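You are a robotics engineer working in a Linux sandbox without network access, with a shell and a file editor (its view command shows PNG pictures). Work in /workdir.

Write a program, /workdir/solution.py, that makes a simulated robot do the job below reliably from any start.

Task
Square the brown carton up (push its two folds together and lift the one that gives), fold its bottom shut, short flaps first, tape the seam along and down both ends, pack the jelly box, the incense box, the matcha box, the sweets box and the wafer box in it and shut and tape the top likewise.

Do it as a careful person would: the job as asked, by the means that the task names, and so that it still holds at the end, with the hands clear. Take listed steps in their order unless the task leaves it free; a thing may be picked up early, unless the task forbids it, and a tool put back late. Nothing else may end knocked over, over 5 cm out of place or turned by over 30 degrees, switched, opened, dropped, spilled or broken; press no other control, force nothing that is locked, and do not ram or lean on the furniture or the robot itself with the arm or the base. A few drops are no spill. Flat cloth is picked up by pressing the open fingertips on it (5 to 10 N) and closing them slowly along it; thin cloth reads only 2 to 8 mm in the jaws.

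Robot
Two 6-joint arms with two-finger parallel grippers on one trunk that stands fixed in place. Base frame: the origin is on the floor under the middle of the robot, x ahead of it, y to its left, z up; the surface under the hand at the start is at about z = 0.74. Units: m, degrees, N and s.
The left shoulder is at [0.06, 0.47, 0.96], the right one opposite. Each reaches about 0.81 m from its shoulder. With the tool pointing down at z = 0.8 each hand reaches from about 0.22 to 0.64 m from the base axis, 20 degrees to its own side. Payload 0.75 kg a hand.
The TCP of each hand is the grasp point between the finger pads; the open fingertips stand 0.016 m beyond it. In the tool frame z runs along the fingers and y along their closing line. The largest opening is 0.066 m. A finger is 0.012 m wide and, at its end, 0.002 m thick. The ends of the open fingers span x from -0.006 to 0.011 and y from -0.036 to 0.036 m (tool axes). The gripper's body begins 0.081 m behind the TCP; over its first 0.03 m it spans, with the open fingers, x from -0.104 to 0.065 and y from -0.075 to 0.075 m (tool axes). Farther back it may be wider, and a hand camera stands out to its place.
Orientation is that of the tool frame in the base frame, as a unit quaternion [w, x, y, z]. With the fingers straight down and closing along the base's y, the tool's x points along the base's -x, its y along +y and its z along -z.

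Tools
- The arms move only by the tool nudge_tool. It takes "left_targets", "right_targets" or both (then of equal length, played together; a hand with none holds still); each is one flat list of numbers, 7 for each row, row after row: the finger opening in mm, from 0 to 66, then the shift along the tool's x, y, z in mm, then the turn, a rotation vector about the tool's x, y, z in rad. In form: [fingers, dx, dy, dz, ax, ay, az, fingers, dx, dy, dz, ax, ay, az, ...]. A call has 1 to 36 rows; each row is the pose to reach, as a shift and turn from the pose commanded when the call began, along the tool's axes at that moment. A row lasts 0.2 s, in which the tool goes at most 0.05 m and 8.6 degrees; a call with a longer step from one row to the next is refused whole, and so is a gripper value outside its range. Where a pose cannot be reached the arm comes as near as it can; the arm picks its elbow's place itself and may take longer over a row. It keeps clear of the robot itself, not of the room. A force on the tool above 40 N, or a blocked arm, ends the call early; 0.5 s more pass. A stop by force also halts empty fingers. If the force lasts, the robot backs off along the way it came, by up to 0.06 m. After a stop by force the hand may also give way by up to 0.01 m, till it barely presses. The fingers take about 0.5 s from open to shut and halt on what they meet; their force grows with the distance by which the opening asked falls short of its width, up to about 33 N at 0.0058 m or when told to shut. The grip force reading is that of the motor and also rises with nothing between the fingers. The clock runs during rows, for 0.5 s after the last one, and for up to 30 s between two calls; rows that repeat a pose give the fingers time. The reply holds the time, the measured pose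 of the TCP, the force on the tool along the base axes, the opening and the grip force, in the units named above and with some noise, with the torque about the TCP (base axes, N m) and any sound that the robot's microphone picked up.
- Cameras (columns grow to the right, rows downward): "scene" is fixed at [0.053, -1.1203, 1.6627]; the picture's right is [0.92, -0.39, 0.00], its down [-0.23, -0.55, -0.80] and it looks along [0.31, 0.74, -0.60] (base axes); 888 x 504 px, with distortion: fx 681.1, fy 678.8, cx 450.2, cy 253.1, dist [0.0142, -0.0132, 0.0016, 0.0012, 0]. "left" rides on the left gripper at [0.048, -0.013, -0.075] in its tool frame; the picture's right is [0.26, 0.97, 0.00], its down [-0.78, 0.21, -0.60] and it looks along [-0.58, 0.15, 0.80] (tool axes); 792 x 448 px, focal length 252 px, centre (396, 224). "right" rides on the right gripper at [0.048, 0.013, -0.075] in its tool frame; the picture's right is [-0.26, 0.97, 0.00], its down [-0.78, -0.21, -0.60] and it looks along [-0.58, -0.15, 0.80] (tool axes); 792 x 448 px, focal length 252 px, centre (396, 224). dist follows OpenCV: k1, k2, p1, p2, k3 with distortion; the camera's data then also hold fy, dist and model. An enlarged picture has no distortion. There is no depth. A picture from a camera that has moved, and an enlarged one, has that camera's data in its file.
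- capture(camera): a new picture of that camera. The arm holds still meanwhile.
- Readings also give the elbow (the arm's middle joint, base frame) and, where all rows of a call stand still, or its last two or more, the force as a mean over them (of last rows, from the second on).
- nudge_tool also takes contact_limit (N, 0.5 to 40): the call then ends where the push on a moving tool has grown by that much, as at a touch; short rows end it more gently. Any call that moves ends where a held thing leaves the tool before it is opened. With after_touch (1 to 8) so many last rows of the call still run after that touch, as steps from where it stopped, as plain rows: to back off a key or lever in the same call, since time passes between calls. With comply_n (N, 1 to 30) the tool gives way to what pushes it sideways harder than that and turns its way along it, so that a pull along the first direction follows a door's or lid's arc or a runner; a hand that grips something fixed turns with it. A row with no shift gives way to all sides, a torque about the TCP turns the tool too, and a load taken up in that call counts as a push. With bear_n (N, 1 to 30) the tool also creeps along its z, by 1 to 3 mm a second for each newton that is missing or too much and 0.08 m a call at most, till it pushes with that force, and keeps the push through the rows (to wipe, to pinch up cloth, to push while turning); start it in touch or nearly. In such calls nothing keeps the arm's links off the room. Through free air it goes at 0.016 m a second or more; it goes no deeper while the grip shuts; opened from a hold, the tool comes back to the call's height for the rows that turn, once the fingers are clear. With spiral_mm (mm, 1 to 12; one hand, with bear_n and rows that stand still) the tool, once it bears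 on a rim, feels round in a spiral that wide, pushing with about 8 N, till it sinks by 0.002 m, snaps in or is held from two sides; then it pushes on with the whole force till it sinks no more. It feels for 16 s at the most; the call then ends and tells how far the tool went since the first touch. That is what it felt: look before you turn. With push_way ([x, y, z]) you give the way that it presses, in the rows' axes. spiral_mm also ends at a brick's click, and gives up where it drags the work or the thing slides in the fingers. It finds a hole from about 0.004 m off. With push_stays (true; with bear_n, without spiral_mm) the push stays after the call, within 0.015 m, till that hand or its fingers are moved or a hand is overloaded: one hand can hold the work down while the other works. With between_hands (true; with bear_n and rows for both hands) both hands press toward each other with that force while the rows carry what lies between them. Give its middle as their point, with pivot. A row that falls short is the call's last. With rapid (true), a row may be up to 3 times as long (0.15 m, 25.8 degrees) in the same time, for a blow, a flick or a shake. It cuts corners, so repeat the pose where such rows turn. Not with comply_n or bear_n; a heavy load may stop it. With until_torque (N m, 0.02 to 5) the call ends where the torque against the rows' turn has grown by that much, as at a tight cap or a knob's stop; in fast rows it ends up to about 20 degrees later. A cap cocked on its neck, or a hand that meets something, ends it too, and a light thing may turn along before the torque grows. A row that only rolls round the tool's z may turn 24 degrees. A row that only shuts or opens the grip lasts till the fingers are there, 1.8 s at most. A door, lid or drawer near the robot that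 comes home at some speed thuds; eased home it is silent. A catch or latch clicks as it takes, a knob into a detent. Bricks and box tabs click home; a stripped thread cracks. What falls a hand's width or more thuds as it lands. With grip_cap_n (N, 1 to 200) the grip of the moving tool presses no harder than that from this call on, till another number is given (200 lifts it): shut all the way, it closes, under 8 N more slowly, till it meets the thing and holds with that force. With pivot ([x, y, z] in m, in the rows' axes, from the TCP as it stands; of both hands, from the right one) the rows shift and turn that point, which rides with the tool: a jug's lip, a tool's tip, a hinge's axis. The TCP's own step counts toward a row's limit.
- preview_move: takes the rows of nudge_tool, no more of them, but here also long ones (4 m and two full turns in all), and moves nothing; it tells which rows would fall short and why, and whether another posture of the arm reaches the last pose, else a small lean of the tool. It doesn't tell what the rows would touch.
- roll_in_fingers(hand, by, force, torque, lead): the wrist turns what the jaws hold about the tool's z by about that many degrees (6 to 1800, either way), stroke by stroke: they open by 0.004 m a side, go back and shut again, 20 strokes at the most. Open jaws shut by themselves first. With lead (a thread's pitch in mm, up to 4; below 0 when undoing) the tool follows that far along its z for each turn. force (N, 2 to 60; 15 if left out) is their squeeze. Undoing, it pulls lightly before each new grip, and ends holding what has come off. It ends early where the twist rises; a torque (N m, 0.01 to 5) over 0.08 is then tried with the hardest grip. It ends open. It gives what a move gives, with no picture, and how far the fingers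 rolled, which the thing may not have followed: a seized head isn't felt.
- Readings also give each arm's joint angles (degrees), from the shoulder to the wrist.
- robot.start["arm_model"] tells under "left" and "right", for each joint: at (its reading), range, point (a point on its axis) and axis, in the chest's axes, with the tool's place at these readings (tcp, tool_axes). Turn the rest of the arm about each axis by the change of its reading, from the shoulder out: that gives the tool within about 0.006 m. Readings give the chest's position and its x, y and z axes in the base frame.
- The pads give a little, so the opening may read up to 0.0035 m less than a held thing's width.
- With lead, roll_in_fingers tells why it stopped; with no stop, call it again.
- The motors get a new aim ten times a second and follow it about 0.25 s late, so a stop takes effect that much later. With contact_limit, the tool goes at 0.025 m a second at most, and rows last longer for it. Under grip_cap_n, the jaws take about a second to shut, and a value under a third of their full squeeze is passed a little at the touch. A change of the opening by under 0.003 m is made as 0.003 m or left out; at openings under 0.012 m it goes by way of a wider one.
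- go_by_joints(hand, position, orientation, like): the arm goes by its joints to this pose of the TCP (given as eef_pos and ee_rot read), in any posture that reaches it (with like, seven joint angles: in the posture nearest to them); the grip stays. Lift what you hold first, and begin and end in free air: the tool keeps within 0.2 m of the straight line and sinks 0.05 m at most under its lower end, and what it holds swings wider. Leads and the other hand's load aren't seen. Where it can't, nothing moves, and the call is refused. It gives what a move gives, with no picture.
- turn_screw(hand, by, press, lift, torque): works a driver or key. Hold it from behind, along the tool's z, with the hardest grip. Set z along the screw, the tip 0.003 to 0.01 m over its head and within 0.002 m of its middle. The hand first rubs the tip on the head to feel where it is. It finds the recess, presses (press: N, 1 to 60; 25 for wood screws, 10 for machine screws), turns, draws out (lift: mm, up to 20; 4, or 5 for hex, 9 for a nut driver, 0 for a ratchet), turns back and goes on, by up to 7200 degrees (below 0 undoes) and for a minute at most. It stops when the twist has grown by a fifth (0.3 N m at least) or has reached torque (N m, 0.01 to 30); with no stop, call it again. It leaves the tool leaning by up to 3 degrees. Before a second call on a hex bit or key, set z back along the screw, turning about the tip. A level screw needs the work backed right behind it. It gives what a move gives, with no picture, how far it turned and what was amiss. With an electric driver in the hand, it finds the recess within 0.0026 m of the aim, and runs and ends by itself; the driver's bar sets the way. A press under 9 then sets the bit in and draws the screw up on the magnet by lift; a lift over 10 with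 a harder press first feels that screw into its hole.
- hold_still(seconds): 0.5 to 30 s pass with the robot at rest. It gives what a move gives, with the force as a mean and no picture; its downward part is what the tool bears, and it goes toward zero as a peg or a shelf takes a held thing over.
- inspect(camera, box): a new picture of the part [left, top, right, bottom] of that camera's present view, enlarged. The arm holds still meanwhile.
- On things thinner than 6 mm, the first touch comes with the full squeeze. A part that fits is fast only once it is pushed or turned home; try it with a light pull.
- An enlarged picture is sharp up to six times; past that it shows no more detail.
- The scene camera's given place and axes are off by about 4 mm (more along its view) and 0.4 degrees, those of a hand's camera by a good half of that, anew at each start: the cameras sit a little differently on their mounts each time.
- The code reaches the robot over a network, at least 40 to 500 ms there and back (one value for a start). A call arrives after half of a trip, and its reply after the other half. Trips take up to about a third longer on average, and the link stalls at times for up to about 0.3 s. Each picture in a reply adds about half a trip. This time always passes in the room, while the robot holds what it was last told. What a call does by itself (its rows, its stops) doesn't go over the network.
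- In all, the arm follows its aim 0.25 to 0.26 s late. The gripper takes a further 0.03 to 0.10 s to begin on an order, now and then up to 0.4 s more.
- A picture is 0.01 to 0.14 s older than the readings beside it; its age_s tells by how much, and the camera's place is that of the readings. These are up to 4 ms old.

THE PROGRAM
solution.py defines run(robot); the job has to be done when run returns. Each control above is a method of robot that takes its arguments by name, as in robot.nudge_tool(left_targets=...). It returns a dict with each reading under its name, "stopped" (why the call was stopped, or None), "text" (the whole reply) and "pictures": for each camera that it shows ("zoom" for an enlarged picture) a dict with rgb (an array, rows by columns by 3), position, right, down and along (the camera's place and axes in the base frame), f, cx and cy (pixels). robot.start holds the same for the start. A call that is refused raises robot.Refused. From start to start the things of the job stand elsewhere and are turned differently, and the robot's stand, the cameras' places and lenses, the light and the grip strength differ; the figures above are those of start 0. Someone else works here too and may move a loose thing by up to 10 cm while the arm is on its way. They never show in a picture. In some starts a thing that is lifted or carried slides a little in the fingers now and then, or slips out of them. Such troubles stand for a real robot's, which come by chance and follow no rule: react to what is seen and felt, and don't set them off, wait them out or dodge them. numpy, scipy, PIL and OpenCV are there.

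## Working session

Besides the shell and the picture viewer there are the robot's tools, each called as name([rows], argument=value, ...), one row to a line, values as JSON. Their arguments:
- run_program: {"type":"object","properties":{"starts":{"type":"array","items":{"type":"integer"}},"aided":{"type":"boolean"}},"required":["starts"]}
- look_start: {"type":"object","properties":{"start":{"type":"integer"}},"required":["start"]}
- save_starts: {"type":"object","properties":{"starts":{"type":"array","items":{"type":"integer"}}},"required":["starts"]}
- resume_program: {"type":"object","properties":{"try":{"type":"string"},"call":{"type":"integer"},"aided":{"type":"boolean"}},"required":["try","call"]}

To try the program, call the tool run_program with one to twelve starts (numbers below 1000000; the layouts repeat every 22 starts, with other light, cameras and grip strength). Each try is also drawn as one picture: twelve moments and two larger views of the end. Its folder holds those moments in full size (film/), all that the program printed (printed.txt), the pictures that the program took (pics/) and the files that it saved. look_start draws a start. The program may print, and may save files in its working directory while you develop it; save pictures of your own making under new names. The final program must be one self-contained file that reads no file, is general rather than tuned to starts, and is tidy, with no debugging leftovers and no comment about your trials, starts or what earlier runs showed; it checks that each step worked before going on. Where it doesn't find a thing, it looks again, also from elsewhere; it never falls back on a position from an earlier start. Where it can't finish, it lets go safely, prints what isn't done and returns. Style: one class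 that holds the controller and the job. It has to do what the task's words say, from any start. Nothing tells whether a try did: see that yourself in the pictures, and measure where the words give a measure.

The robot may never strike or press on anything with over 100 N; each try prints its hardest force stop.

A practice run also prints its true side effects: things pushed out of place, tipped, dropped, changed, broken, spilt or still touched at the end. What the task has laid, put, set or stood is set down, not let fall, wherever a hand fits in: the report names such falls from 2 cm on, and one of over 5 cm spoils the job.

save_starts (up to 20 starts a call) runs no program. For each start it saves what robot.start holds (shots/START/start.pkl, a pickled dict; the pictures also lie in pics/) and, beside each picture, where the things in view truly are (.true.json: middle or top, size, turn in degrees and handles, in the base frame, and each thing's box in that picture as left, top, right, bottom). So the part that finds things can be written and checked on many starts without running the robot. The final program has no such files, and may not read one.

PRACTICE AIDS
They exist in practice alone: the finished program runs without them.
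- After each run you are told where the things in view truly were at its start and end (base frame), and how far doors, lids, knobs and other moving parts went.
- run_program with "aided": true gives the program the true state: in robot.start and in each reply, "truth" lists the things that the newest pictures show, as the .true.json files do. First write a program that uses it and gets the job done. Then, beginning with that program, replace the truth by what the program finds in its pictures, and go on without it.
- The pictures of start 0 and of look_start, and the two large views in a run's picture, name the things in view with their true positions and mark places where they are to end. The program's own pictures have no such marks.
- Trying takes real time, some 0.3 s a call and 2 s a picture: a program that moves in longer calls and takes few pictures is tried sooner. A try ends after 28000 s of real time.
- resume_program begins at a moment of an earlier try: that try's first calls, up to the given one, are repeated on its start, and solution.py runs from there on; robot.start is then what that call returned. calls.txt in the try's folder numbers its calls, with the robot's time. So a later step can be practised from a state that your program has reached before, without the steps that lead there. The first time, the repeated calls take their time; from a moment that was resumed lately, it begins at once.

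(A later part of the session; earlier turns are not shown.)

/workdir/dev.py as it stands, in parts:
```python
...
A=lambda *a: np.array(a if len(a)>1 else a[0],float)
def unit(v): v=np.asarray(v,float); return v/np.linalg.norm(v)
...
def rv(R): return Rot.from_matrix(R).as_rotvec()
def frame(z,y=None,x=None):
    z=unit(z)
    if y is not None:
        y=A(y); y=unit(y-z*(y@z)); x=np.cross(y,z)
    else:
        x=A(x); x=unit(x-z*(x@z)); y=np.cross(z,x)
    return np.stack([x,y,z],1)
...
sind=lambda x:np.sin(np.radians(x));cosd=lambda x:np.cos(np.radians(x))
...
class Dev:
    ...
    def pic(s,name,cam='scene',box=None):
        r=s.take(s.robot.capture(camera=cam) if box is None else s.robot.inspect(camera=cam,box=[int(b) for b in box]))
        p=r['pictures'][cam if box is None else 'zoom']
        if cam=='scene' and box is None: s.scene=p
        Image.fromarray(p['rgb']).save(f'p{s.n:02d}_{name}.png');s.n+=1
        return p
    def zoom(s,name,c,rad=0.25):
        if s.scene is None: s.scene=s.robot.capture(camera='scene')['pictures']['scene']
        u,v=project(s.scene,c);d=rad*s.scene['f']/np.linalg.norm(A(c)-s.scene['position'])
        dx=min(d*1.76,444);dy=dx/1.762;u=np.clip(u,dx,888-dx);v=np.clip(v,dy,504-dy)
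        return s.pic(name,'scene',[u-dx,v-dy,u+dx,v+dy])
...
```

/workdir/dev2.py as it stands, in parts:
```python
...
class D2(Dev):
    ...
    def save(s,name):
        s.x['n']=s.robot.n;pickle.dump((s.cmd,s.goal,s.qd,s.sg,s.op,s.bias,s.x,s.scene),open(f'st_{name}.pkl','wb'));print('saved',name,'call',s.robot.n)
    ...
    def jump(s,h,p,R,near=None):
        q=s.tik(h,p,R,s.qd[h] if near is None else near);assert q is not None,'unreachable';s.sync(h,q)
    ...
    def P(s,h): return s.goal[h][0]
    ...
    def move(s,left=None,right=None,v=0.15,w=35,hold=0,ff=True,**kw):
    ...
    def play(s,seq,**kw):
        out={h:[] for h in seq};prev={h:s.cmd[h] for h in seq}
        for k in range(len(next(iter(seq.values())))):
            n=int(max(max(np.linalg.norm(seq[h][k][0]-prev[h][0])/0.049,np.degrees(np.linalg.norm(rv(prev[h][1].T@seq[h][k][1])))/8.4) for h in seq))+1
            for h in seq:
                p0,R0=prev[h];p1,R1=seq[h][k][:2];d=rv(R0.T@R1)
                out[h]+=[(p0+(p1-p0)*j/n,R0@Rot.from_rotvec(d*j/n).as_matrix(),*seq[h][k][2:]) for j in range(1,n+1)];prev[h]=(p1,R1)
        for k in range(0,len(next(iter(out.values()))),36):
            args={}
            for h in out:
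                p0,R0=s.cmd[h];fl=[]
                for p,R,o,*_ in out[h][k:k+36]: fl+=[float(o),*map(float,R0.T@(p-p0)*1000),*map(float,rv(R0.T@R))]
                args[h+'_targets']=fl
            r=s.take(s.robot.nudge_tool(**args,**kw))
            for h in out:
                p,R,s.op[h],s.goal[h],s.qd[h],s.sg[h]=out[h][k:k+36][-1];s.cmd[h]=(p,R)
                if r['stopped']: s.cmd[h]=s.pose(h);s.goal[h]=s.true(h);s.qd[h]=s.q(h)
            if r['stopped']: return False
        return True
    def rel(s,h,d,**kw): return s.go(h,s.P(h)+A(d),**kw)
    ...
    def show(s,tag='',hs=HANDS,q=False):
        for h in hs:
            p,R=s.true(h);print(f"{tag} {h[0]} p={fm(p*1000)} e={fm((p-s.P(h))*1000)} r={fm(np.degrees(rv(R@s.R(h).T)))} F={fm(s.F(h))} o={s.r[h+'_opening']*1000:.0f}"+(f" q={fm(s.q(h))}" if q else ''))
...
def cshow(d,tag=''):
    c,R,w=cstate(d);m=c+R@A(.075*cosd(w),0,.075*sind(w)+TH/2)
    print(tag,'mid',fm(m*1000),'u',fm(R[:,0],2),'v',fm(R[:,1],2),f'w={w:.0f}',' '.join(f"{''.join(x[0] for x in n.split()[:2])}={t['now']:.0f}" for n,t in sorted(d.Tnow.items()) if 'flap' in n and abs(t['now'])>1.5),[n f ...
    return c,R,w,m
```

resume_program(try="018_start8", call=20, aided=true)

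```text
start 8: the program ran to its end; ended at 131 s after 18 calls; force stops 0; side effects: none; picture: runs/021_start8/film.png
truly, at the start (base frame, m): brown carton middle [0.426, -0.128, 0.742], turned -98.0 degrees; jelly box middle [0.347, 0.07, 0.756], turned -83.0 degrees; brown carton inside top [0.382, -0.122, 0.818], turned -98.0 degrees; incense box middle [0.429, 0.1, 0.754], turned -92.0 degrees; matcha box middle [0.618, 0.038, 0.759], turned 87.0 degrees; sweets box middle [0.495, 0.241, 0.756], turned -131.0 degrees; wafer box middle [0.618, 0.15, 0.758], turned 24.0 degrees; brown carton left bottom flap middle [0.347, -0.081, 0.748], turned to 0.0 degrees (shut 90.0, open 0.0); brown carton front bottom flap middle [0.338, -0.116, 0.742], turned to 0.0 degrees (shut 90.0, open 0.0); brown carton left wall middle [0.431, -0.094, 0.748], turned to 2.0 degrees (shut 90.0, open 0.0); brown carton back bottom flap middle [0.316, -0.264, 0.751], turned to 0.0 degrees (shut 90.0, open 0.0); brown carton back wall middle [0.404, -0.277, 0.751], turned to 178.0 degrees (shut 90.0, open 0.0); brown carton right bottom flap middle [0.315, -0.299, 0.744], turned to -0.0 degrees (shut 90.0, open 0.0); brown carton left top flap middle [0.515, -0.106, 0.748], turned to 0.0 degrees (shut 90.0, open 0.0); brown carton front top flap middle [0.514, -0.141, 0.742], turned to 0.0 degrees (shut 90.0, open 0.0); brown carton right wall middle [0.399, -0.312, 0.744], turned to 2.0 degrees (shut 90.0, open 0.0)
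truly, at the end (base frame, m): brown carton middle [0.501, -0.082, 0.745], turned -105.0 degrees; jelly box middle [0.332, 0.251, 0.756], turned -90.0 degrees; brown carton inside top [0.461, -0.071, 0.823], turned -105.0 degrees; incense box middle [0.412, 0.27, 0.754], turned -90.0 degrees; matcha box middle [0.619, 0.044, 0.759], turned 82.0 degrees; sweets box middle [0.495, 0.241, 0.756], turned -131.0 degrees; wafer box middle [0.618, 0.15, 0.758], turned 24.0 degrees; brown carton right bottom flap middle [0.383, -0.202, 0.814], turned to -0.0 degrees (shut 90.0, open 0.0); brown carton right wall middle [0.464, -0.225, 0.812], turned to 61.4 degrees (shut 90.0, open 0.0); brown carton back bottom flap middle [0.401, -0.129, 0.883], turned to 0.9 degrees (shut 90.0, open 0.0); brown carton back wall middle [0.487, -0.152, 0.88], turned to 118.6 degrees (shut 90.0, open 0.0); brown carton left bottom flap middle [0.44, 0.004, 0.811], turned to 15.6 degrees (shut 90.0, open 0.0); brown carton front bottom flap middle [0.416, -0.059, 0.744], turned to -5.5 degrees (shut 90.0, open 0.0); brown carton right top flap middle [0.546, -0.247, 0.809], turned to -0.0 degrees (shut 90.0, open 0.0); brown carton back top flap middle [0.572, -0.176, 0.878], turned to 0.0 degrees (shut 90.0, open 0.0); brown carton front top flap middle [0.587, -0.105, 0.743], turned to 0.6 degrees (shut 90.0, open 0.0)
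truly, parts that move: brown carton left bottom flap turns from 90 (shut) to 0 (open) degrees: 0 at the start, 0 to 38.9 on the way, 15.6 at the end; brown carton front bottom flap turns from 90 (shut) to 0 (open) degrees: 0 at the start, -5.5 to 0 on the way, -5.5 at the end; brown carton left wall turns from 90 (shut) to 0 (open) degrees: 2 at the start, 2 to 88.4 on the way, 61.4 at the end; brown carton back bottom flap turns from 90 (shut) to 0 (open) degrees: 0 at the start, 0 to 0.9 on the way, 0.9 at the end; brown carton back wall turns from 90 (shut) to 0 (open) degrees: 178 at the start, 91.6 to 178 on the way, 118.6 at the end; brown carton right bottom flap turns from 90 (shut) to 0 (open) degrees: -0 at the start, -0 to -0 on the way, -0 at the end; brown carton left top flap turns from 90 (shut) to 0 (open) degrees: 0 at the start, 0 to 0 on the way, 0 at the end; brown carton front top flap turns from 90 (shut) to 0 (open) degrees: 0 at the start, 0 to 0.6 on the way, 0.6 at the end
86 l p=452,8,753 e=7,5,-0 r=0,-1,1 F=-3,8,3 o=0
86 r p=413,-237,909 e=2,-3,4 r=0,-1,-0 F=-11,-6,3 o=66
 mid 430,-118,819 u -0.15,-0.99,-0.00 v 0.99,-0.15,0.00 w=88  
left off mid 431,-117,819 u -0.15,-0.99,-0.00 v 0.99,-0.15,0.00 w=88  
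saved pinned call 22
pre l p=335,44,835 e=-1,-0,3 r=-1,0,0 F=-4,9,6 o=0 q=72,35,118,54,-51,-23
saved pre call 24
push 45 mid 431,-116,818 u -0.14,-0.99,-0.00 v 0.99,-0.14,-0.00 w=88 lb=39 
free mid 431,-116,818 u -0.14,-0.99,-0.00 v 0.99,-0.14,-0.00 w=88 lb=16 
10s mid 431,-116,818 u -0.14,-0.99,-0.00 v 0.99,-0.14,0.00 w=88 lb=16 
push 90 mid 486,-113,816 u -0.19,-0.98,-0.00 v 0.98,-0.19,-0.02 w=68 fb=-4 lb=18 
free mid 486,-113,816 u -0.19,-0.98,0.00 v 0.98,-0.19,-0.03 w=68 fb=-4 lb=17 
10s mid 486,-113,815 u -0.19,-0.98,0.00 v 0.98,-0.19,-0.02 w=68 fb=-4 lb=16 
push 130 mid 491,-114,814 u -0.24,-0.97,-0.00 v 0.97,-0.24,-0.03 w=65 fb=-5 lb=16 
free mid 494,-117,813 u -0.26,-0.96,-0.00 v 0.96,-0.26,-0.03 w=61 fb=-6 lb=16 
10s mid 494,-117,813 u -0.26,-0.96,-0.00 v 0.96,-0.26,-0.03 w=61 fb=-6 lb=16 
held mid 494,-117,813 u -0.26,-0.96,-0.00 v 0.96,-0.26,-0.03 w=61 fb=-6 lb=16 
saved held call 36
free mid 494,-117,813 u -0.26,-0.96,-0.00 v 0.96,-0.26,-0.03 w=61 fb=-6 lb=16
```

```bash
cd /workdir
cat > solution.py <<'E'
import sys;sys.path.insert(0,'/workdir')
from dev2 import *
def run(robot):
    d=D2(robot,state='021:pre')
    c,R,w,m=cshow(d)
    u,v,n=R.T
    hinge=c-0.11175*u-0.0465*v+0.085*Z
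    RL=frame(v+0.05*u,x=-Z)
    def at(f,r=0.062,off=0.006):
        e=-v*cosd(f)+u*sind(f);o=-u*cosd(f)-v*sind(f);return (hinge+r*e+off*o-0.016*RL[:,2],RL)
    d.move(left=[at(-20)]);d.show('pre',['left'],1)
    for top in(60,90):
        d.move(left=[at(f) for f in np.arange(0,top+1,15)],v=0.08);cshow(d,f'push {top}');d.show('',['left'])
        if top==90: d.pic('in','left');d.save('in')
        d.move(left=[at(f) for f in np.arange(top,-1,-15)],v=0.15);cshow(d,'free')
    hb=c+R@A(-0.0,-0.0505,0.155);R2=frame(v*cosd(20)-Z*sind(20),x=-Z)
    def lf(f,r=0.055,off=0.006):
        e=-v*cosd(f)-Z*sind(f);o=Z*cosd(f)-v*sind(f);return (hb-0.04*u+r*e+off*o-0.016*R2[:,2],R2)
    d.move(left=[(at(0)[0]-0.06*v,),(lf(-30)[0]-0.1*v,R2),lf(-30)]);d.save('long')
    for top in(15,30,45,60,90):
        d.move(left=[lf(f) for f in (top-15,top)],v=0.05);cshow(d,f'long {top}');d.show('',['left'])
    d.pic('long','left')
E
```

```text
(no output)
```

resume_program(try="021_start8", call=24, aided=true)

```text
start 8: the program ran to its end; ended at 72 s after 13 calls; force stops 0; side effects: gift carton right is still touched; picture: runs/022_start8/film.png
truly, at the start (base frame, m): brown carton middle [0.426, -0.128, 0.742], turned -98.0 degrees; jelly box middle [0.347, 0.07, 0.756], turned -83.0 degrees; brown carton inside top [0.382, -0.122, 0.818], turned -98.0 degrees; incense box middle [0.429, 0.1, 0.754], turned -92.0 degrees; matcha box middle [0.618, 0.038, 0.759], turned 87.0 degrees; sweets box middle [0.495, 0.241, 0.756], turned -131.0 degrees; wafer box middle [0.618, 0.15, 0.758], turned 24.0 degrees; brown carton left bottom flap middle [0.347, -0.081, 0.748], turned to 0.0 degrees (shut 90.0, open 0.0); brown carton front bottom flap middle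 [0.338, -0.116, 0.742], turned to 0.0 degrees (shut 90.0, open 0.0); brown carton left wall middle [0.431, -0.094, 0.748], turned to 2.0 degrees (shut 90.0, open 0.0); brown carton back bottom flap middle [0.316, -0.264, 0.751], turned to 0.0 degrees (shut 90.0, open 0.0); brown carton back wall middle [0.404, -0.277, 0.751], turned to 178.0 degrees (shut 90.0, open 0.0); brown carton right bottom flap middle [0.315, -0.299, 0.744], turned to -0.0 degrees (shut 90.0, open 0.0); brown carton left top flap middle [0.515, -0.106, 0.748], turned to 0.0 degrees (shut 90.0, open 0.0); brown carton front top flap middle [0.514, -0.141, 0.742], turned to 0.0 degrees (shut 90.0, open 0.0); brown carton right wall middle [0.399, -0.312, 0.744], turned to 2.0 degrees (shut 90.0, open 0.0)
truly, at the end (base frame, m): jelly box middle [0.332, 0.251, 0.756], turned -90.0 degrees; brown carton inside top [0.384, -0.107, 0.818], turned -96.0 degrees; incense box middle [0.412, 0.27, 0.754], turned -90.0 degrees; matcha box middle [0.618, 0.038, 0.759], turned 87.0 degrees; sweets box middle [0.495, 0.241, 0.756], turned -131.0 degrees; wafer box middle [0.618, 0.15, 0.758], turned 24.0 degrees; brown carton right wall middle [0.415, -0.225, 0.819], turned to 88.5 degrees (shut 90.0, open 0.0); brown carton back wall middle [0.427, -0.116, 0.895], turned to 91.5 degrees (shut 90.0, open 0.0); brown carton right bottom flap middle [0.331, -0.216, 0.818], turned to -0.0 degrees (shut 90.0, open 0.0); brown carton right top flap middle [0.499, -0.235, 0.818], turned to -0.0 degrees (shut 90.0, open 0.0); brown carton left bottom flap middle [0.356, 0.006, 0.819], turned to 1.5 degrees (shut 90.0, open 0.0); brown carton back bottom flap middle [0.339, -0.106, 0.895], turned to 0.0 degrees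 (shut 90.0, open 0.0); brown carton back top flap middle [0.516, -0.126, 0.895], turned to 0.0 degrees (shut 90.0, open 0.0); brown carton left wall middle [0.44, -0.003, 0.819], turned to 88.5 degrees (shut 90.0, open 0.0); brown carton front bottom flap middle [0.34, -0.102, 0.742], turned to 0.0 degrees (shut 90.0, open 0.0); brown carton front top flap middle [0.516, -0.122, 0.742], turned to 0.0 degrees (shut 90.0, open 0.0)
truly, parts that move: brown carton left bottom flap turns from 90 (shut) to 0 (open) degrees: 0 at the start, 0 to 1.5 on the way, 1.5 at the end; brown carton front bottom flap turns from 90 (shut) to 0 (open) degrees: 0 at the start, 0 to 0 on the way, 0 at the end; brown carton left wall turns from 90 (shut) to 0 (open) degrees: 2 at the start, 2 to 88.5 on the way, 88.5 at the end; brown carton back bottom flap turns from 90 (shut) to 0 (open) degrees: 0 at the start, 0 to 0 on the way, 0 at the end; brown carton back wall turns from 90 (shut) to 0 (open) degrees: 178 at the start, 91.5 to 178 on the way, 91.5 at the end; brown carton right bottom flap turns from 90 (shut) to 0 (open) degrees: -0 at the start, -0 to -0 on the way, -0 at the end; brown carton left top flap turns from 90 (shut) to 0 (open) degrees: 0 at the start, 0 to 0 on the way, 0 at the end; brown carton front top flap turns from 90 (shut) to 0 (open) degrees: 0 at the start, 0 to 0 on the way, 0 at the end
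 mid 427,-115,819 u -0.11,-0.99,-0.00 v 0.99,-0.11,-0.00 w=88  
   ! left hand out of reach, approached as far as the arm can: row 3 (row 3: the arm would meet the robot's body; short by 0.002 m and 5.0 degrees)
pre l p=330,40,832 e=4,1,4 r=2,8,-8 F=-1,10,7 o=0 q=77,45,110,65,-68,-24
   ! left hand out of reach, approached as far as the arm can: row 1 (row 1: the arm would meet the robot's body; short by 0.007 m and 0.0 degrees)
push 60 mid 428,-115,819 u -0.11,-0.99,-0.00 v 0.99,-0.11,-0.00 w=88  
 l p=328,37,831 e=-9,77,4 r=2,8,-8 F=-1,9,7 o=0
free mid 428,-115,819 u -0.11,-0.99,-0.00 v 0.99,-0.11,-0.00 w=88  
   ! left hand out of reach, approached as far as the arm can: row 9 (row 9: the arm would meet the robot's body; short by 0.003 m and 0.0 degrees)
push 90 mid 428,-114,819 u -0.11,-0.99,-0.00 v 0.99,-0.11,0.00 w=88  
 l p=324,39,832 e=-41,94,6 r=3,8,-8 F=-3,11,6 o=0
saved in call 29
free mid 428,-114,819 u -0.11,-0.99,-0.00 v 0.99,-0.11,0.00 w=88  
   ! left hand out of reach, approached as far as the arm can: row 1 (row 1: the arm would meet the robot's body; short by 0.019 m and 0.0 degrees)
saved long call 31
   ! left hand out of reach, approached as far as the arm can: row 1 (row 1: the arm would meet the robot's body; short by 0.013 m and 0.0 degrees)
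long 15 mid 428,-114,819 u -0.11,-0.99,-0.00 v 0.99,-0.11,0.00 w=88  
 l p=280,121,846 e=-33,181,-48 r=-2,-12,-9 F=7,-9,-6 o=0
long 30 mid 428,-114,819 u -0.11,-0.99,-0.00 v 0.99,-0.11,0.00 w=88  
 l p=281,118,846 e=-36,178,-34 r=-3,-12,-10 F=-2,7,7 o=0
   ! left hand out of reach, approached as far as the arm can: row 2 (row 2: the arm would meet the robot's body; short by 0.006 m and 0.0 degrees)
long 45 mid 428,-114,819 u -0.11,-0.99,-0.00 v 0.99,-0.11,0.00 w=88  
 l p=282,118,846 e=-43,178,-22 r=-3,-12,-10 F=-3,7,6 o=0
   ! left hand out of reach, approached as far as the arm can: row 3 (row 3: the arm would meet the robot's body; short by 0.005 m and 0.0 degrees)
long 60 mid 428,-114,819 u -0.11,-0.99,-0.00 v 0.99,-0.11,0.00 w=88  
 l p=290,115,841 e=-44,177,-17 r=-3,-12,-10 F=-2,8,6 o=0
   ! left hand out of reach, approached as far as the arm can: row 1 (row 1: the arm would meet the robot's body; short by 0.007 m and 0.0 degrees)
long 90 mid 428,-114,819 u -0.11,-0.99,-0.00 v 0.99,-0.11,0.00 w=88  
 l p=291,115,841 e=-71,180,-7 r=-3,-12,-10 F=-3,7,7 o=0
```

```bash
cd /workdir; cat > solution.py <<'E'
import sys;sys.path.insert(0,'/workdir')
from dev2 import *
import re
def run(robot):
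    d=D2(robot)
    def prev(h,way):
        p0,R0=d.cmd[h];fl=[]
        for p,R in way: fl+=[66.,*map(float,R0.T@(A(p)-p0)*1000),*map(float,rv(R0.T@R))]
        return robot.preview_move(**{h+'_targets':fl})['text']
    R=frame([1,0,0],x=[0,0,-1])
    d.jump('left',[0.4,0.15,1.0],R);d.show('',['left'],1)
    for x,y in((0.25,0.1),(0.30,0.1),(0.33,0.1),(0.36,0.1),(0.39,0.1),(0.42,0.1),(0.45,0.1)):
        t=prev('left',[([x,y,1.0],R)]+[([x,y,z],R) for z in np.arange(0.94,0.73,-0.01)])
        m=re.search(r'row (\d+)',t);print(x-0.2,y,'first bad z',0.94-(int(m.group(1))-2)*0.01 if m else None, t[:150].replace('\n',' ') if x==0.25 else '')
    for y in(0.2,0.3,0.4):
      for x in (0.36,0.39,0.42,0.45,0.48):
        t=prev('left',[([x,0.2,1.05],R),([x,y,1.05],R)]+[([x,y,z],R) for z in np.arange(1.04,0.73,-0.02)])
        m=re.search(r'row (\d+)',t);print(round(x-0.2,2),y,round(1.04-(int(m.group(1))-3)*0.02,2) if m else None,end=' | ')
      print()
    d.pic('a')
    import json;print(json.dumps(robot.start['arm_model']['left'],default=str)[:300], [k for k in robot.start if 'left' not in k and 'right' not in k])
E
```

```text
(no output)
```

run_program(starts=[8], aided=true)

```text
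start 8: the program ran to its end; ended at 10 s after 26 calls; force stops 0; side effects: none; picture: runs/023_start8/film.png
truly, at the start (base frame, m): brown carton middle [0.426, -0.128, 0.742], turned -98.0 degrees; jelly box middle [0.347, 0.07, 0.756], turned -83.0 degrees; brown carton inside top [0.382, -0.122, 0.818], turned -98.0 degrees; incense box middle [0.429, 0.1, 0.754], turned -92.0 degrees; matcha box middle [0.618, 0.038, 0.759], turned 87.0 degrees; sweets box middle [0.495, 0.241, 0.756], turned -131.0 degrees; wafer box middle [0.618, 0.15, 0.758], turned 24.0 degrees; brown carton left bottom flap middle [0.347, -0.081, 0.748], turned to 0.0 degrees (shut 90.0, open 0.0); brown carton front bottom flap middle [0.338, -0.116, 0.742], turned to 0.0 degrees (shut 90.0, open 0.0); brown carton left wall middle [0.431, -0.094, 0.748], turned to 2.0 degrees (shut 90.0, open 0.0); brown carton back bottom flap middle [0.316, -0.264, 0.751], turned to 0.0 degrees (shut 90.0, open 0.0); brown carton back wall middle [0.404, -0.277, 0.751], turned to 178.0 degrees (shut 90.0, open 0.0); brown carton right bottom flap middle [0.315, -0.299, 0.744], turned to -0.0 degrees (shut 90.0, open 0.0); brown carton left top flap middle [0.515, -0.106, 0.748], turned to 0.0 degrees (shut 90.0, open 0.0); brown carton front top flap middle [0.514, -0.141, 0.742], turned to 0.0 degrees (shut 90.0, open 0.0); brown carton right wall middle [0.399, -0.312, 0.744], turned to 2.0 degrees (shut 90.0, open 0.0)
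truly, at the end (base frame, m): brown carton middle [0.426, -0.128, 0.742], turned -98.0 degrees; jelly box middle [0.347, 0.07, 0.756], turned -83.0 degrees; brown carton inside top [0.382, -0.122, 0.818], turned -98.0 degrees; incense box middle [0.429, 0.1, 0.754], turned -92.0 degrees; matcha box middle [0.618, 0.038, 0.759], turned 87.0 degrees; sweets box middle [0.495, 0.241, 0.756], turned -131.0 degrees; wafer box middle [0.618, 0.15, 0.758], turned 24.0 degrees; brown carton left bottom flap middle [0.347, -0.081, 0.748], turned to 0.0 degrees (shut 90.0, open 0.0); brown carton front bottom flap middle [0.338, -0.116, 0.742], turned to 0.0 degrees (shut 90.0, open 0.0); brown carton left wall middle [0.431, -0.094, 0.748], turned to 2.0 degrees (shut 90.0, open 0.0); brown carton back bottom flap middle [0.316, -0.264, 0.751], turned to 0.0 degrees (shut 90.0, open 0.0); brown carton back wall middle [0.404, -0.277, 0.751], turned to 178.0 degrees (shut 90.0, open 0.0); brown carton right bottom flap middle [0.315, -0.299, 0.744], turned to -0.0 degrees (shut 90.0, open 0.0); brown carton left top flap middle [0.515, -0.106, 0.748], turned to 0.0 degrees (shut 90.0, open 0.0); brown carton front top flap middle [0.514, -0.141, 0.742], turned to 0.0 degrees (shut 90.0, open 0.0); brown carton right wall middle [0.399, -0.312, 0.744], turned to 2.0 degrees (shut 90.0, open 0.0)
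truly, parts that move: brown carton left bottom flap turns from 90 (shut) to 0 (open) degrees: 0 at the start, 0 to 0 on the way, 0 at the end; brown carton front bottom flap turns from 90 (shut) to 0 (open) degrees: 0 at the start, 0 to 0 on the way, 0 at the end; brown carton left wall turns from 90 (shut) to 0 (open) degrees: 2 at the start, 2 to 2 on the way, 2 at the end; brown carton back bottom flap turns from 90 (shut) to 0 (open) degrees: 0 at the start, 0 to 0 on the way, 0 at the end; brown carton back wall turns from 90 (shut) to 0 (open) degrees: 178 at the start, 178 to 178 on the way, 178 at the end; brown carton right bottom flap turns from 90 (shut) to 0 (open) degrees: -0 at the start, -0 to -0 on the way, -0 at the end; brown carton left top flap turns from 90 (shut) to 0 (open) degrees: 0 at the start, 0 to 0 on the way, 0 at the end; brown carton front top flap turns from 90 (shut) to 0 (open) degrees: 0 at the start, 0 to 0 on the way, 0 at the end
 l p=401,150,1001 e=1,-0,1 r=-0,0,0 F=1,-3,4 o=66 q=66,19,119,-109,76,141
0.04999999999999999 0.1 first bad z 0.8899999999999999 left hand would fall short: row 7, 8, 9, 10, 11, 12, 13, 14, 15, 16, 17, 18, 19, 20, 21, 22 (row 7: the arm would meet the robot's body; short by 0.01
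0.09999999999999998 0.1 first bad z 0.8699999999999999 
0.13 0.1 first bad z 0.8699999999999999 
0.15999999999999998 0.1 first bad z 0.86 
0.19 0.1 first bad z 0.85 
0.21999999999999997 0.1 first bad z None 
0.25 0.1 first bad z None 
0.16 0.2 0.84 | 0.19 0.2 0.84 | 0.22 0.2 0.74 | 0.25 0.2 None | 0.28 0.2 None | 
0.16 0.3 0.9 | 0.19 0.3 0.88 | 0.22 0.3 0.88 | 0.25 0.3 0.86 | 0.28 0.3 0.82 | 
0.16 0.4 0.94 | 0.19 0.4 0.94 | 0.22 0.4 0.92 | 0.25 0.4 0.92 | 0.28 0.4 0.9 | 
{"at": [50.77, 10.64, 0.0, 81.85, -0.03, 88.23, 50.68], "range": [[-175.0, 175.0], [-104.0, 70.0], [0.0, 0.0], [2.0, 178.0], [-175.0, 175.0], [-105.0, 126.0], [-175.0, 175.0]], "point": [[0.06, 0.47, -0.0481], [0.06, 0.47, 0.0], [0.06, 0.47, 0.0], [0.1321, 0.3817, 0.2838], [0.2584, 0.227, 0.2751], [ ['stopped', 'text', 'clock', 'chest position', 'chest axes', 'truth', 'pictures', 'arm_model']
```

```bash
cd /workdir
cat > solution.py <<'E'
import sys;sys.path.insert(0,'/workdir')
from dev2 import *
def run(robot):
    d=D2(robot,state='021:pre')
    c,R,w,m=cshow(d)
    u,v,n=R.T
    hinge=c-0.11175*u-0.0465*v+0.105*Z
    RL=frame(unit(v+0.2*u)*cosd(15)-Z*sind(15),x=-Z)
    def at(f,r=0.066,off=0.006):
        e=-v*cosd(f)+u*sind(f);o=-u*cosd(f)-v*sind(f);return (hinge+r*e+off*o-0.016*RL[:,2],RL)
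    d.move(left=[at(-20)]);d.show('pre',['left'],1)
    for top in(60,75):
        d.move(left=[at(f) for f in np.arange(0,top+1,15)],v=0.08);cshow(d,f'push {top}')
        d.move(left=[at(f) for f in np.arange(top,-1,-15)],v=0.15);cshow(d,'free')
    hb=c+R@A(-0.0,-0.0505,0.155);R2=frame(unit(v+0.2*u)*cosd(25)-Z*sind(25),x=-Z)
    def lf(f,r=0.055,off=0.006):
        e=-v*cosd(f)-Z*sind(f);o=Z*cosd(f)-v*sind(f);return (hb-0.06*u+r*e+off*o-0.016*R2[:,2],R2)
    d.move(left=[(at(0)[0]-0.03*v+0.02*Z,),(at(0)[0]-0.03*v+0.08*Z,R2),lf(-30)]);d.save('long')
    for top in(10,20,30,45,60,90):
        d.move(left=[lf(f) for f in (top,)],v=0.05);cshow(d,f'long {top}');d.show('',['left'])
    d.pic('long','left');d.zoom('long',m,0.2)
E
```

```text
(no output)
```

resume_program(try="021_start8", call=24, aided=true)

```text
start 8: the program ran to its end; ended at 77 s after 14 calls; force stops 0; side effects: gift carton right is still touched; gift carton back is still touched; gift carton back bottom is still touched; picture: runs/024_start8/film.png
truly, at the start (base frame, m): brown carton middle [0.426, -0.128, 0.742], turned -98.0 degrees; jelly box middle [0.347, 0.07, 0.756], turned -83.0 degrees; brown carton inside top [0.382, -0.122, 0.818], turned -98.0 degrees; incense box middle [0.429, 0.1, 0.754], turned -92.0 degrees; matcha box middle [0.618, 0.038, 0.759], turned 87.0 degrees; sweets box middle [0.495, 0.241, 0.756], turned -131.0 degrees; wafer box middle [0.618, 0.15, 0.758], turned 24.0 degrees; brown carton left bottom flap middle [0.347, -0.081, 0.748], turned to 0.0 degrees (shut 90.0, open 0.0); brown carton front bottom flap middle [0.338, -0.116, 0.742], turned to 0.0 degrees (shut 90.0, open 0.0); brown carton left wall middle [0.431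, -0.094, 0.748], turned to 2.0 degrees (shut 90.0, open 0.0); brown carton back bottom flap middle [0.316, -0.264, 0.751], turned to 0.0 degrees (shut 90.0, open 0.0); brown carton back wall middle [0.404, -0.277, 0.751], turned to 178.0 degrees (shut 90.0, open 0.0); brown carton right bottom flap middle [0.315, -0.299, 0.744], turned to -0.0 degrees (shut 90.0, open 0.0); brown carton left top flap middle [0.515, -0.106, 0.748], turned to 0.0 degrees (shut 90.0, open 0.0); brown carton front top flap middle [0.514, -0.141, 0.742], turned to 0.0 degrees (shut 90.0, open 0.0); brown carton right wall middle [0.399, -0.312, 0.744], turned to 2.0 degrees (shut 90.0, open 0.0)
truly, at the end (base frame, m): jelly box middle [0.332, 0.251, 0.756], turned -90.0 degrees; incense box middle [0.412, 0.27, 0.754], turned -90.0 degrees; matcha box middle [0.618, 0.038, 0.759], turned 87.0 degrees; sweets box middle [0.495, 0.241, 0.756], turned -131.0 degrees; wafer box middle [0.618, 0.15, 0.758], turned 24.0 degrees; brown carton back bottom flap middle [0.342, -0.106, 0.892], turned to 4.4 degrees (shut 90.0, open 0.0); brown carton back wall middle [0.43, -0.118, 0.896], turned to 92.7 degrees (shut 90.0, open 0.0); brown carton right wall middle [0.416, -0.226, 0.819], turned to 87.4 degrees (shut 90.0, open 0.0); brown carton left bottom flap middle [0.365, -0.013, 0.817], turned to 30.9 degrees (shut 90.0, open 0.0); brown carton right bottom flap middle [0.332, -0.214, 0.818], turned to -0.0 degrees (shut 90.0, open 0.0); brown carton right top flap middle [0.5, -0.237, 0.82], turned to -0.0 degrees (shut 90.0, open 0.0); brown carton left wall middle [0.447, -0.004, 0.819], turned to 87.4 degrees (shut 90.0, open 0.0); brown carton back top flap middle [0.518, -0.13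, 0.897], turned to 0.0 degrees (shut 90.0, open 0.0); brown carton front bottom flap middle [0.345, -0.1, 0.742], turned to 0.8 degrees (shut 90.0, open 0.0); brown carton left top flap middle [0.531, -0.016, 0.82], turned to 0.0 degrees (shut 90.0, open 0.0); brown carton front top flap middle [0.521, -0.124, 0.744], turned to 0.0 degrees (shut 90.0, open 0.0)
truly, parts that move: brown carton left bottom flap turns from 90 (shut) to 0 (open) degrees: 0 at the start, 0 to 65 on the way, 30.9 at the end; brown carton front bottom flap turns from 90 (shut) to 0 (open) degrees: 0 at the start, 0 to 0.8 on the way, 0.8 at the end; brown carton left wall turns from 90 (shut) to 0 (open) degrees: 2 at the start, 2 to 88.3 on the way, 87.4 at the end; brown carton back bottom flap turns from 90 (shut) to 0 (open) degrees: 0 at the start, 0 to 4.4 on the way, 4.4 at the end; brown carton back wall turns from 90 (shut) to 0 (open) degrees: 178 at the start, 91.7 to 178 on the way, 92.7 at the end; brown carton right bottom flap turns from 90 (shut) to 0 (open) degrees: -0 at the start, -0 to -0 on the way, -0 at the end; brown carton left top flap turns from 90 (shut) to 0 (open) degrees: 0 at the start, 0 to 0 on the way, 0 at the end; brown carton front top flap turns from 90 (shut) to 0 (open) degrees: 0 at the start, 0 to 0 on the way, 0 at the end
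 mid 427,-115,819 u -0.11,-0.99,-0.00 v 0.99,-0.11,-0.00 w=88  
pre l p=323,42,853 e=-0,-2,2 r=-0,0,-1 F=-1,10,6 o=0 q=77,37,114,69,-60,-29
push 60 mid 429,-115,819 u -0.12,-0.99,-0.00 v 0.99,-0.12,-0.00 w=88 lb=53 
free mid 429,-115,818 u -0.12,-0.99,-0.00 v 0.99,-0.12,0.00 w=88 lb=24 
push 75 mid 431,-115,818 u -0.14,-0.99,-0.00 v 0.99,-0.14,0.00 w=88 lb=65 
free mid 432,-115,819 u -0.14,-0.99,-0.00 v 0.99,-0.14,0.00 w=88 lb=31 
saved long call 30
long 10 mid 432,-115,819 u -0.14,-0.99,-0.00 v 0.99,-0.14,-0.00 w=88 bb=4 lb=31 
 l p=315,-39,909 e=-1,-2,9 r=-1,-0,0 F=1,-2,8 o=0
long 20 mid 431,-115,819 u -0.14,-0.99,-0.00 v 0.99,-0.14,0.01 w=88 bb=4 lb=31 
 l p=316,-41,908 e=-2,-4,18 r=-1,-1,-0 F=-2,6,13 o=0
long 30 mid 431,-115,819 u -0.14,-0.99,-0.00 v 0.99,-0.14,0.01 w=88 bb=4 lb=31 
 l p=321,-43,908 e=0,-6,27 r=-2,-2,-0 F=-5,11,16 o=0
long 45 mid 431,-115,819 u -0.14,-0.99,0.00 v 0.99,-0.14,0.01 w=88 bb=4 lb=31 
 l p=328,-48,908 e=0,-10,39 r=-3,-3,-1 F=-5,11,22 o=0
long 60 mid 431,-115,819 u -0.14,-0.99,0.00 v 0.99,-0.14,0.01 w=87 bb=4 lb=31 
 l p=339,-51,909 e=1,-12,50 r=-4,-3,-1 F=-6,12,27 o=0
long 90 mid 431,-115,819 u -0.13,-0.99,0.00 v 0.99,-0.13,0.01 w=87 bb=4 lb=31 
 l p=367,-58,911 e=2,-15,63 r=-5,-4,-1 F=-8,15,30 o=0
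```

```bash
cd /workdir
cat > solution.py <<'E'
import sys;sys.path.insert(0,'/workdir')
from dev2 import *
def run(robot):
    d=D2(robot,state='021:pinned')
    c,R,w,m=cshow(d);u=R[:,0]
    d.rel('left',0.1*Z-0.05*u)
    b0=d.P('right')-0.15*(u*cosd(w)+Z*sind(w))
    arc=lambda th,k=0:(b0+0.15*(u*cosd(th)+Z*sind(th))+k*u,)
    for th,k in((100,0),(115,0),(130,0.003),(145,0.01),(155,0.015),(165,0.02)):
        d.move(right=[arc(th,k)],v=0.05);d.show(th,['right']);cshow(d)
    d.zoom('flat',c,0.2);d.save('flat')
    d.move(right=[arc(t,0.02) for t in(150,135,120)]+[(arc(110,0.02)[0]+0.05*Z,)],v=0.08);cshow(d,'free');d.rel('right',0.1*u+0.05*Z);cshow(d);d.zoom('free',c,0.2);d.save('free')
E
```

```text
(no output)
```

resume_program(try="021_start8", call=22, aided=true)

```text
start 8: the program ran to its end; ended at 67 s after 11 calls; force stops 2, the hardest at 41 N; side effects: none; picture: runs/025_start8/film.png
truly, at the start (base frame, m): brown carton middle [0.426, -0.128, 0.742], turned -98.0 degrees; jelly box middle [0.347, 0.07, 0.756], turned -83.0 degrees; brown carton inside top [0.382, -0.122, 0.818], turned -98.0 degrees; incense box middle [0.429, 0.1, 0.754], turned -92.0 degrees; matcha box middle [0.618, 0.038, 0.759], turned 87.0 degrees; sweets box middle [0.495, 0.241, 0.756], turned -131.0 degrees; wafer box middle [0.618, 0.15, 0.758], turned 24.0 degrees; brown carton left bottom flap middle [0.347, -0.081, 0.748], turned to 0.0 degrees (shut 90.0, open 0.0); brown carton front bottom flap middle [0.338, -0.116, 0.742], turned to 0.0 degrees (shut 90.0, open 0.0); brown carton left wall middle [0.431, -0.094, 0.748], turned to 2.0 degrees (shut 90.0, open 0.0); brown carton back bottom flap middle [0.316, -0.264, 0.751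], turned to 0.0 degrees (shut 90.0, open 0.0); brown carton back wall middle [0.404, -0.277, 0.751], turned to 178.0 degrees (shut 90.0, open 0.0); brown carton right bottom flap middle [0.315, -0.299, 0.744], turned to -0.0 degrees (shut 90.0, open 0.0); brown carton left top flap middle [0.515, -0.106, 0.748], turned to 0.0 degrees (shut 90.0, open 0.0); brown carton front top flap middle [0.514, -0.141, 0.742], turned to 0.0 degrees (shut 90.0, open 0.0); brown carton right wall middle [0.399, -0.312, 0.744], turned to 2.0 degrees (shut 90.0, open 0.0)
truly, at the end (base frame, m): brown carton middle [0.454, -0.067, 0.742], turned -100.0 degrees; jelly box middle [0.332, 0.251, 0.756], turned -90.0 degrees; brown carton inside top [0.41, -0.059, 0.818], turned -100.0 degrees; incense box middle [0.412, 0.27, 0.754], turned -90.0 degrees; matcha box middle [0.624, 0.039, 0.759], turned 87.0 degrees; sweets box middle [0.495, 0.241, 0.756], turned -131.0 degrees; wafer box middle [0.618, 0.15, 0.758], turned 24.0 degrees; brown carton left wall middle [0.473, 0.043, 0.819], turned to 89.6 degrees (shut 90.0, open 0.0); brown carton left bottom flap middle [0.39, 0.058, 0.819], turned to -0.0 degrees (shut 90.0, open 0.0); brown carton back wall middle [0.454, -0.068, 0.895], turned to 90.4 degrees (shut 90.0, open 0.0); brown carton right wall middle [0.434, -0.177, 0.819], turned to 89.6 degrees (shut 90.0, open 0.0); brown carton left top flap middle [0.557, 0.028, 0.819], turned to 0.0 degrees (shut 90.0, open 0.0); brown carton back bottom flap middle [0.366, -0.052, 0.895], turned to 0.0 degrees (shut 90.0, open 0.0); brown carton right bottom flap middle [0.35, -0.162, 0.818], turned to 0.0 degrees (shut 90.0, open 0.0); brown carton right top flap middle [0.517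, -0.193, 0.818], turned to -0.0 degrees (shut 90.0, open 0.0); brown carton back top flap middle [0.541, -0.084, 0.895], turned to 0.0 degrees (shut 90.0, open 0.0)
truly, parts that move: brown carton left bottom flap turns from 90 (shut) to 0 (open) degrees: 0 at the start, 0 to 0 on the way, -0 at the end; brown carton front bottom flap turns from 90 (shut) to 0 (open) degrees: 0 at the start, 0 to 0.1 on the way, 0.1 at the end; brown carton left wall turns from 90 (shut) to 0 (open) degrees: 2 at the start, 2 to 135 on the way, 89.6 at the end; brown carton back bottom flap turns from 90 (shut) to 0 (open) degrees: 0 at the start, 0 to 0 on the way, 0 at the end; brown carton back wall turns from 90 (shut) to 0 (open) degrees: 178 at the start, 45 to 178 on the way, 90.4 at the end; brown carton right bottom flap turns from 90 (shut) to 0 (open) degrees: -0 at the start, -0 to -0 on the way, 0 at the end; brown carton left top flap turns from 90 (shut) to 0 (open) degrees: 0 at the start, 0 to 0 on the way, 0 at the end; brown carton front top flap turns from 90 (shut) to 0 (open) degrees: 0 at the start, 0 to 0 on the way, 0 at the end
 mid 431,-117,819 u -0.15,-0.99,-0.00 v 0.99,-0.15,0.00 w=88  
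100 r p=417,-205,908 e=2,-1,5 r=0,-0,-0 F=-8,-7,3 o=66
 mid 433,-102,818 u -0.14,-0.99,0.00 v 0.99,-0.14,0.00 w=100  
115 r p=423,-168,897 e=2,-0,5 r=0,-1,-0 F=-8,-7,4 o=66
 mid 435,-83,811 u -0.14,-0.99,-0.00 v 0.99,-0.14,0.00 w=115  
130 r p=426,-139,873 e=0,-1,2 r=-0,-0,-0 F=-10,-8,3 o=66
 mid 438,-66,801 u -0.14,-0.99,-0.00 v 0.99,-0.14,-0.00 w=130  
145 r p=434,-117,862 e=6,2,20 r=1,-2,-0 F=-12,-13,18 o=66
 mid 446,-47,796 u -0.15,-0.99,0.00 v 0.99,-0.15,-0.00 w=135  
   ! stopped in row 3 (right hand): the force on the tool passed its limit at 40 N (the readings are from after the stop); the commanded pose is now the measured one
155 r p=441,-105,861 e=0,0,0 r=0,0,0 F=1,2,3 o=66
 mid 454,-34,796 u -0.16,-0.99,0.00 v 0.99,-0.16,-0.00 w=135  
   ! stopped in row 7 (right hand): the force on the tool passed its limit at 41 N (the readings are from after the stop); the commanded pose is now the measured one
165 r p=448,-95,861 e=0,0,0 r=0,0,0 F=-4,-2,0 o=66
 mid 462,-21,796 u -0.16,-0.99,0.00 v 0.99,-0.16,-0.00 w=135  
saved flat call 30
free mid 454,-67,819 u -0.18,-0.98,-0.00 v 0.98,-0.18,-0.00 w=90  
 mid 454,-67,819 u -0.18,-0.98,-0.00 v 0.98,-0.18,-0.00 w=90  
saved free call 33
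```

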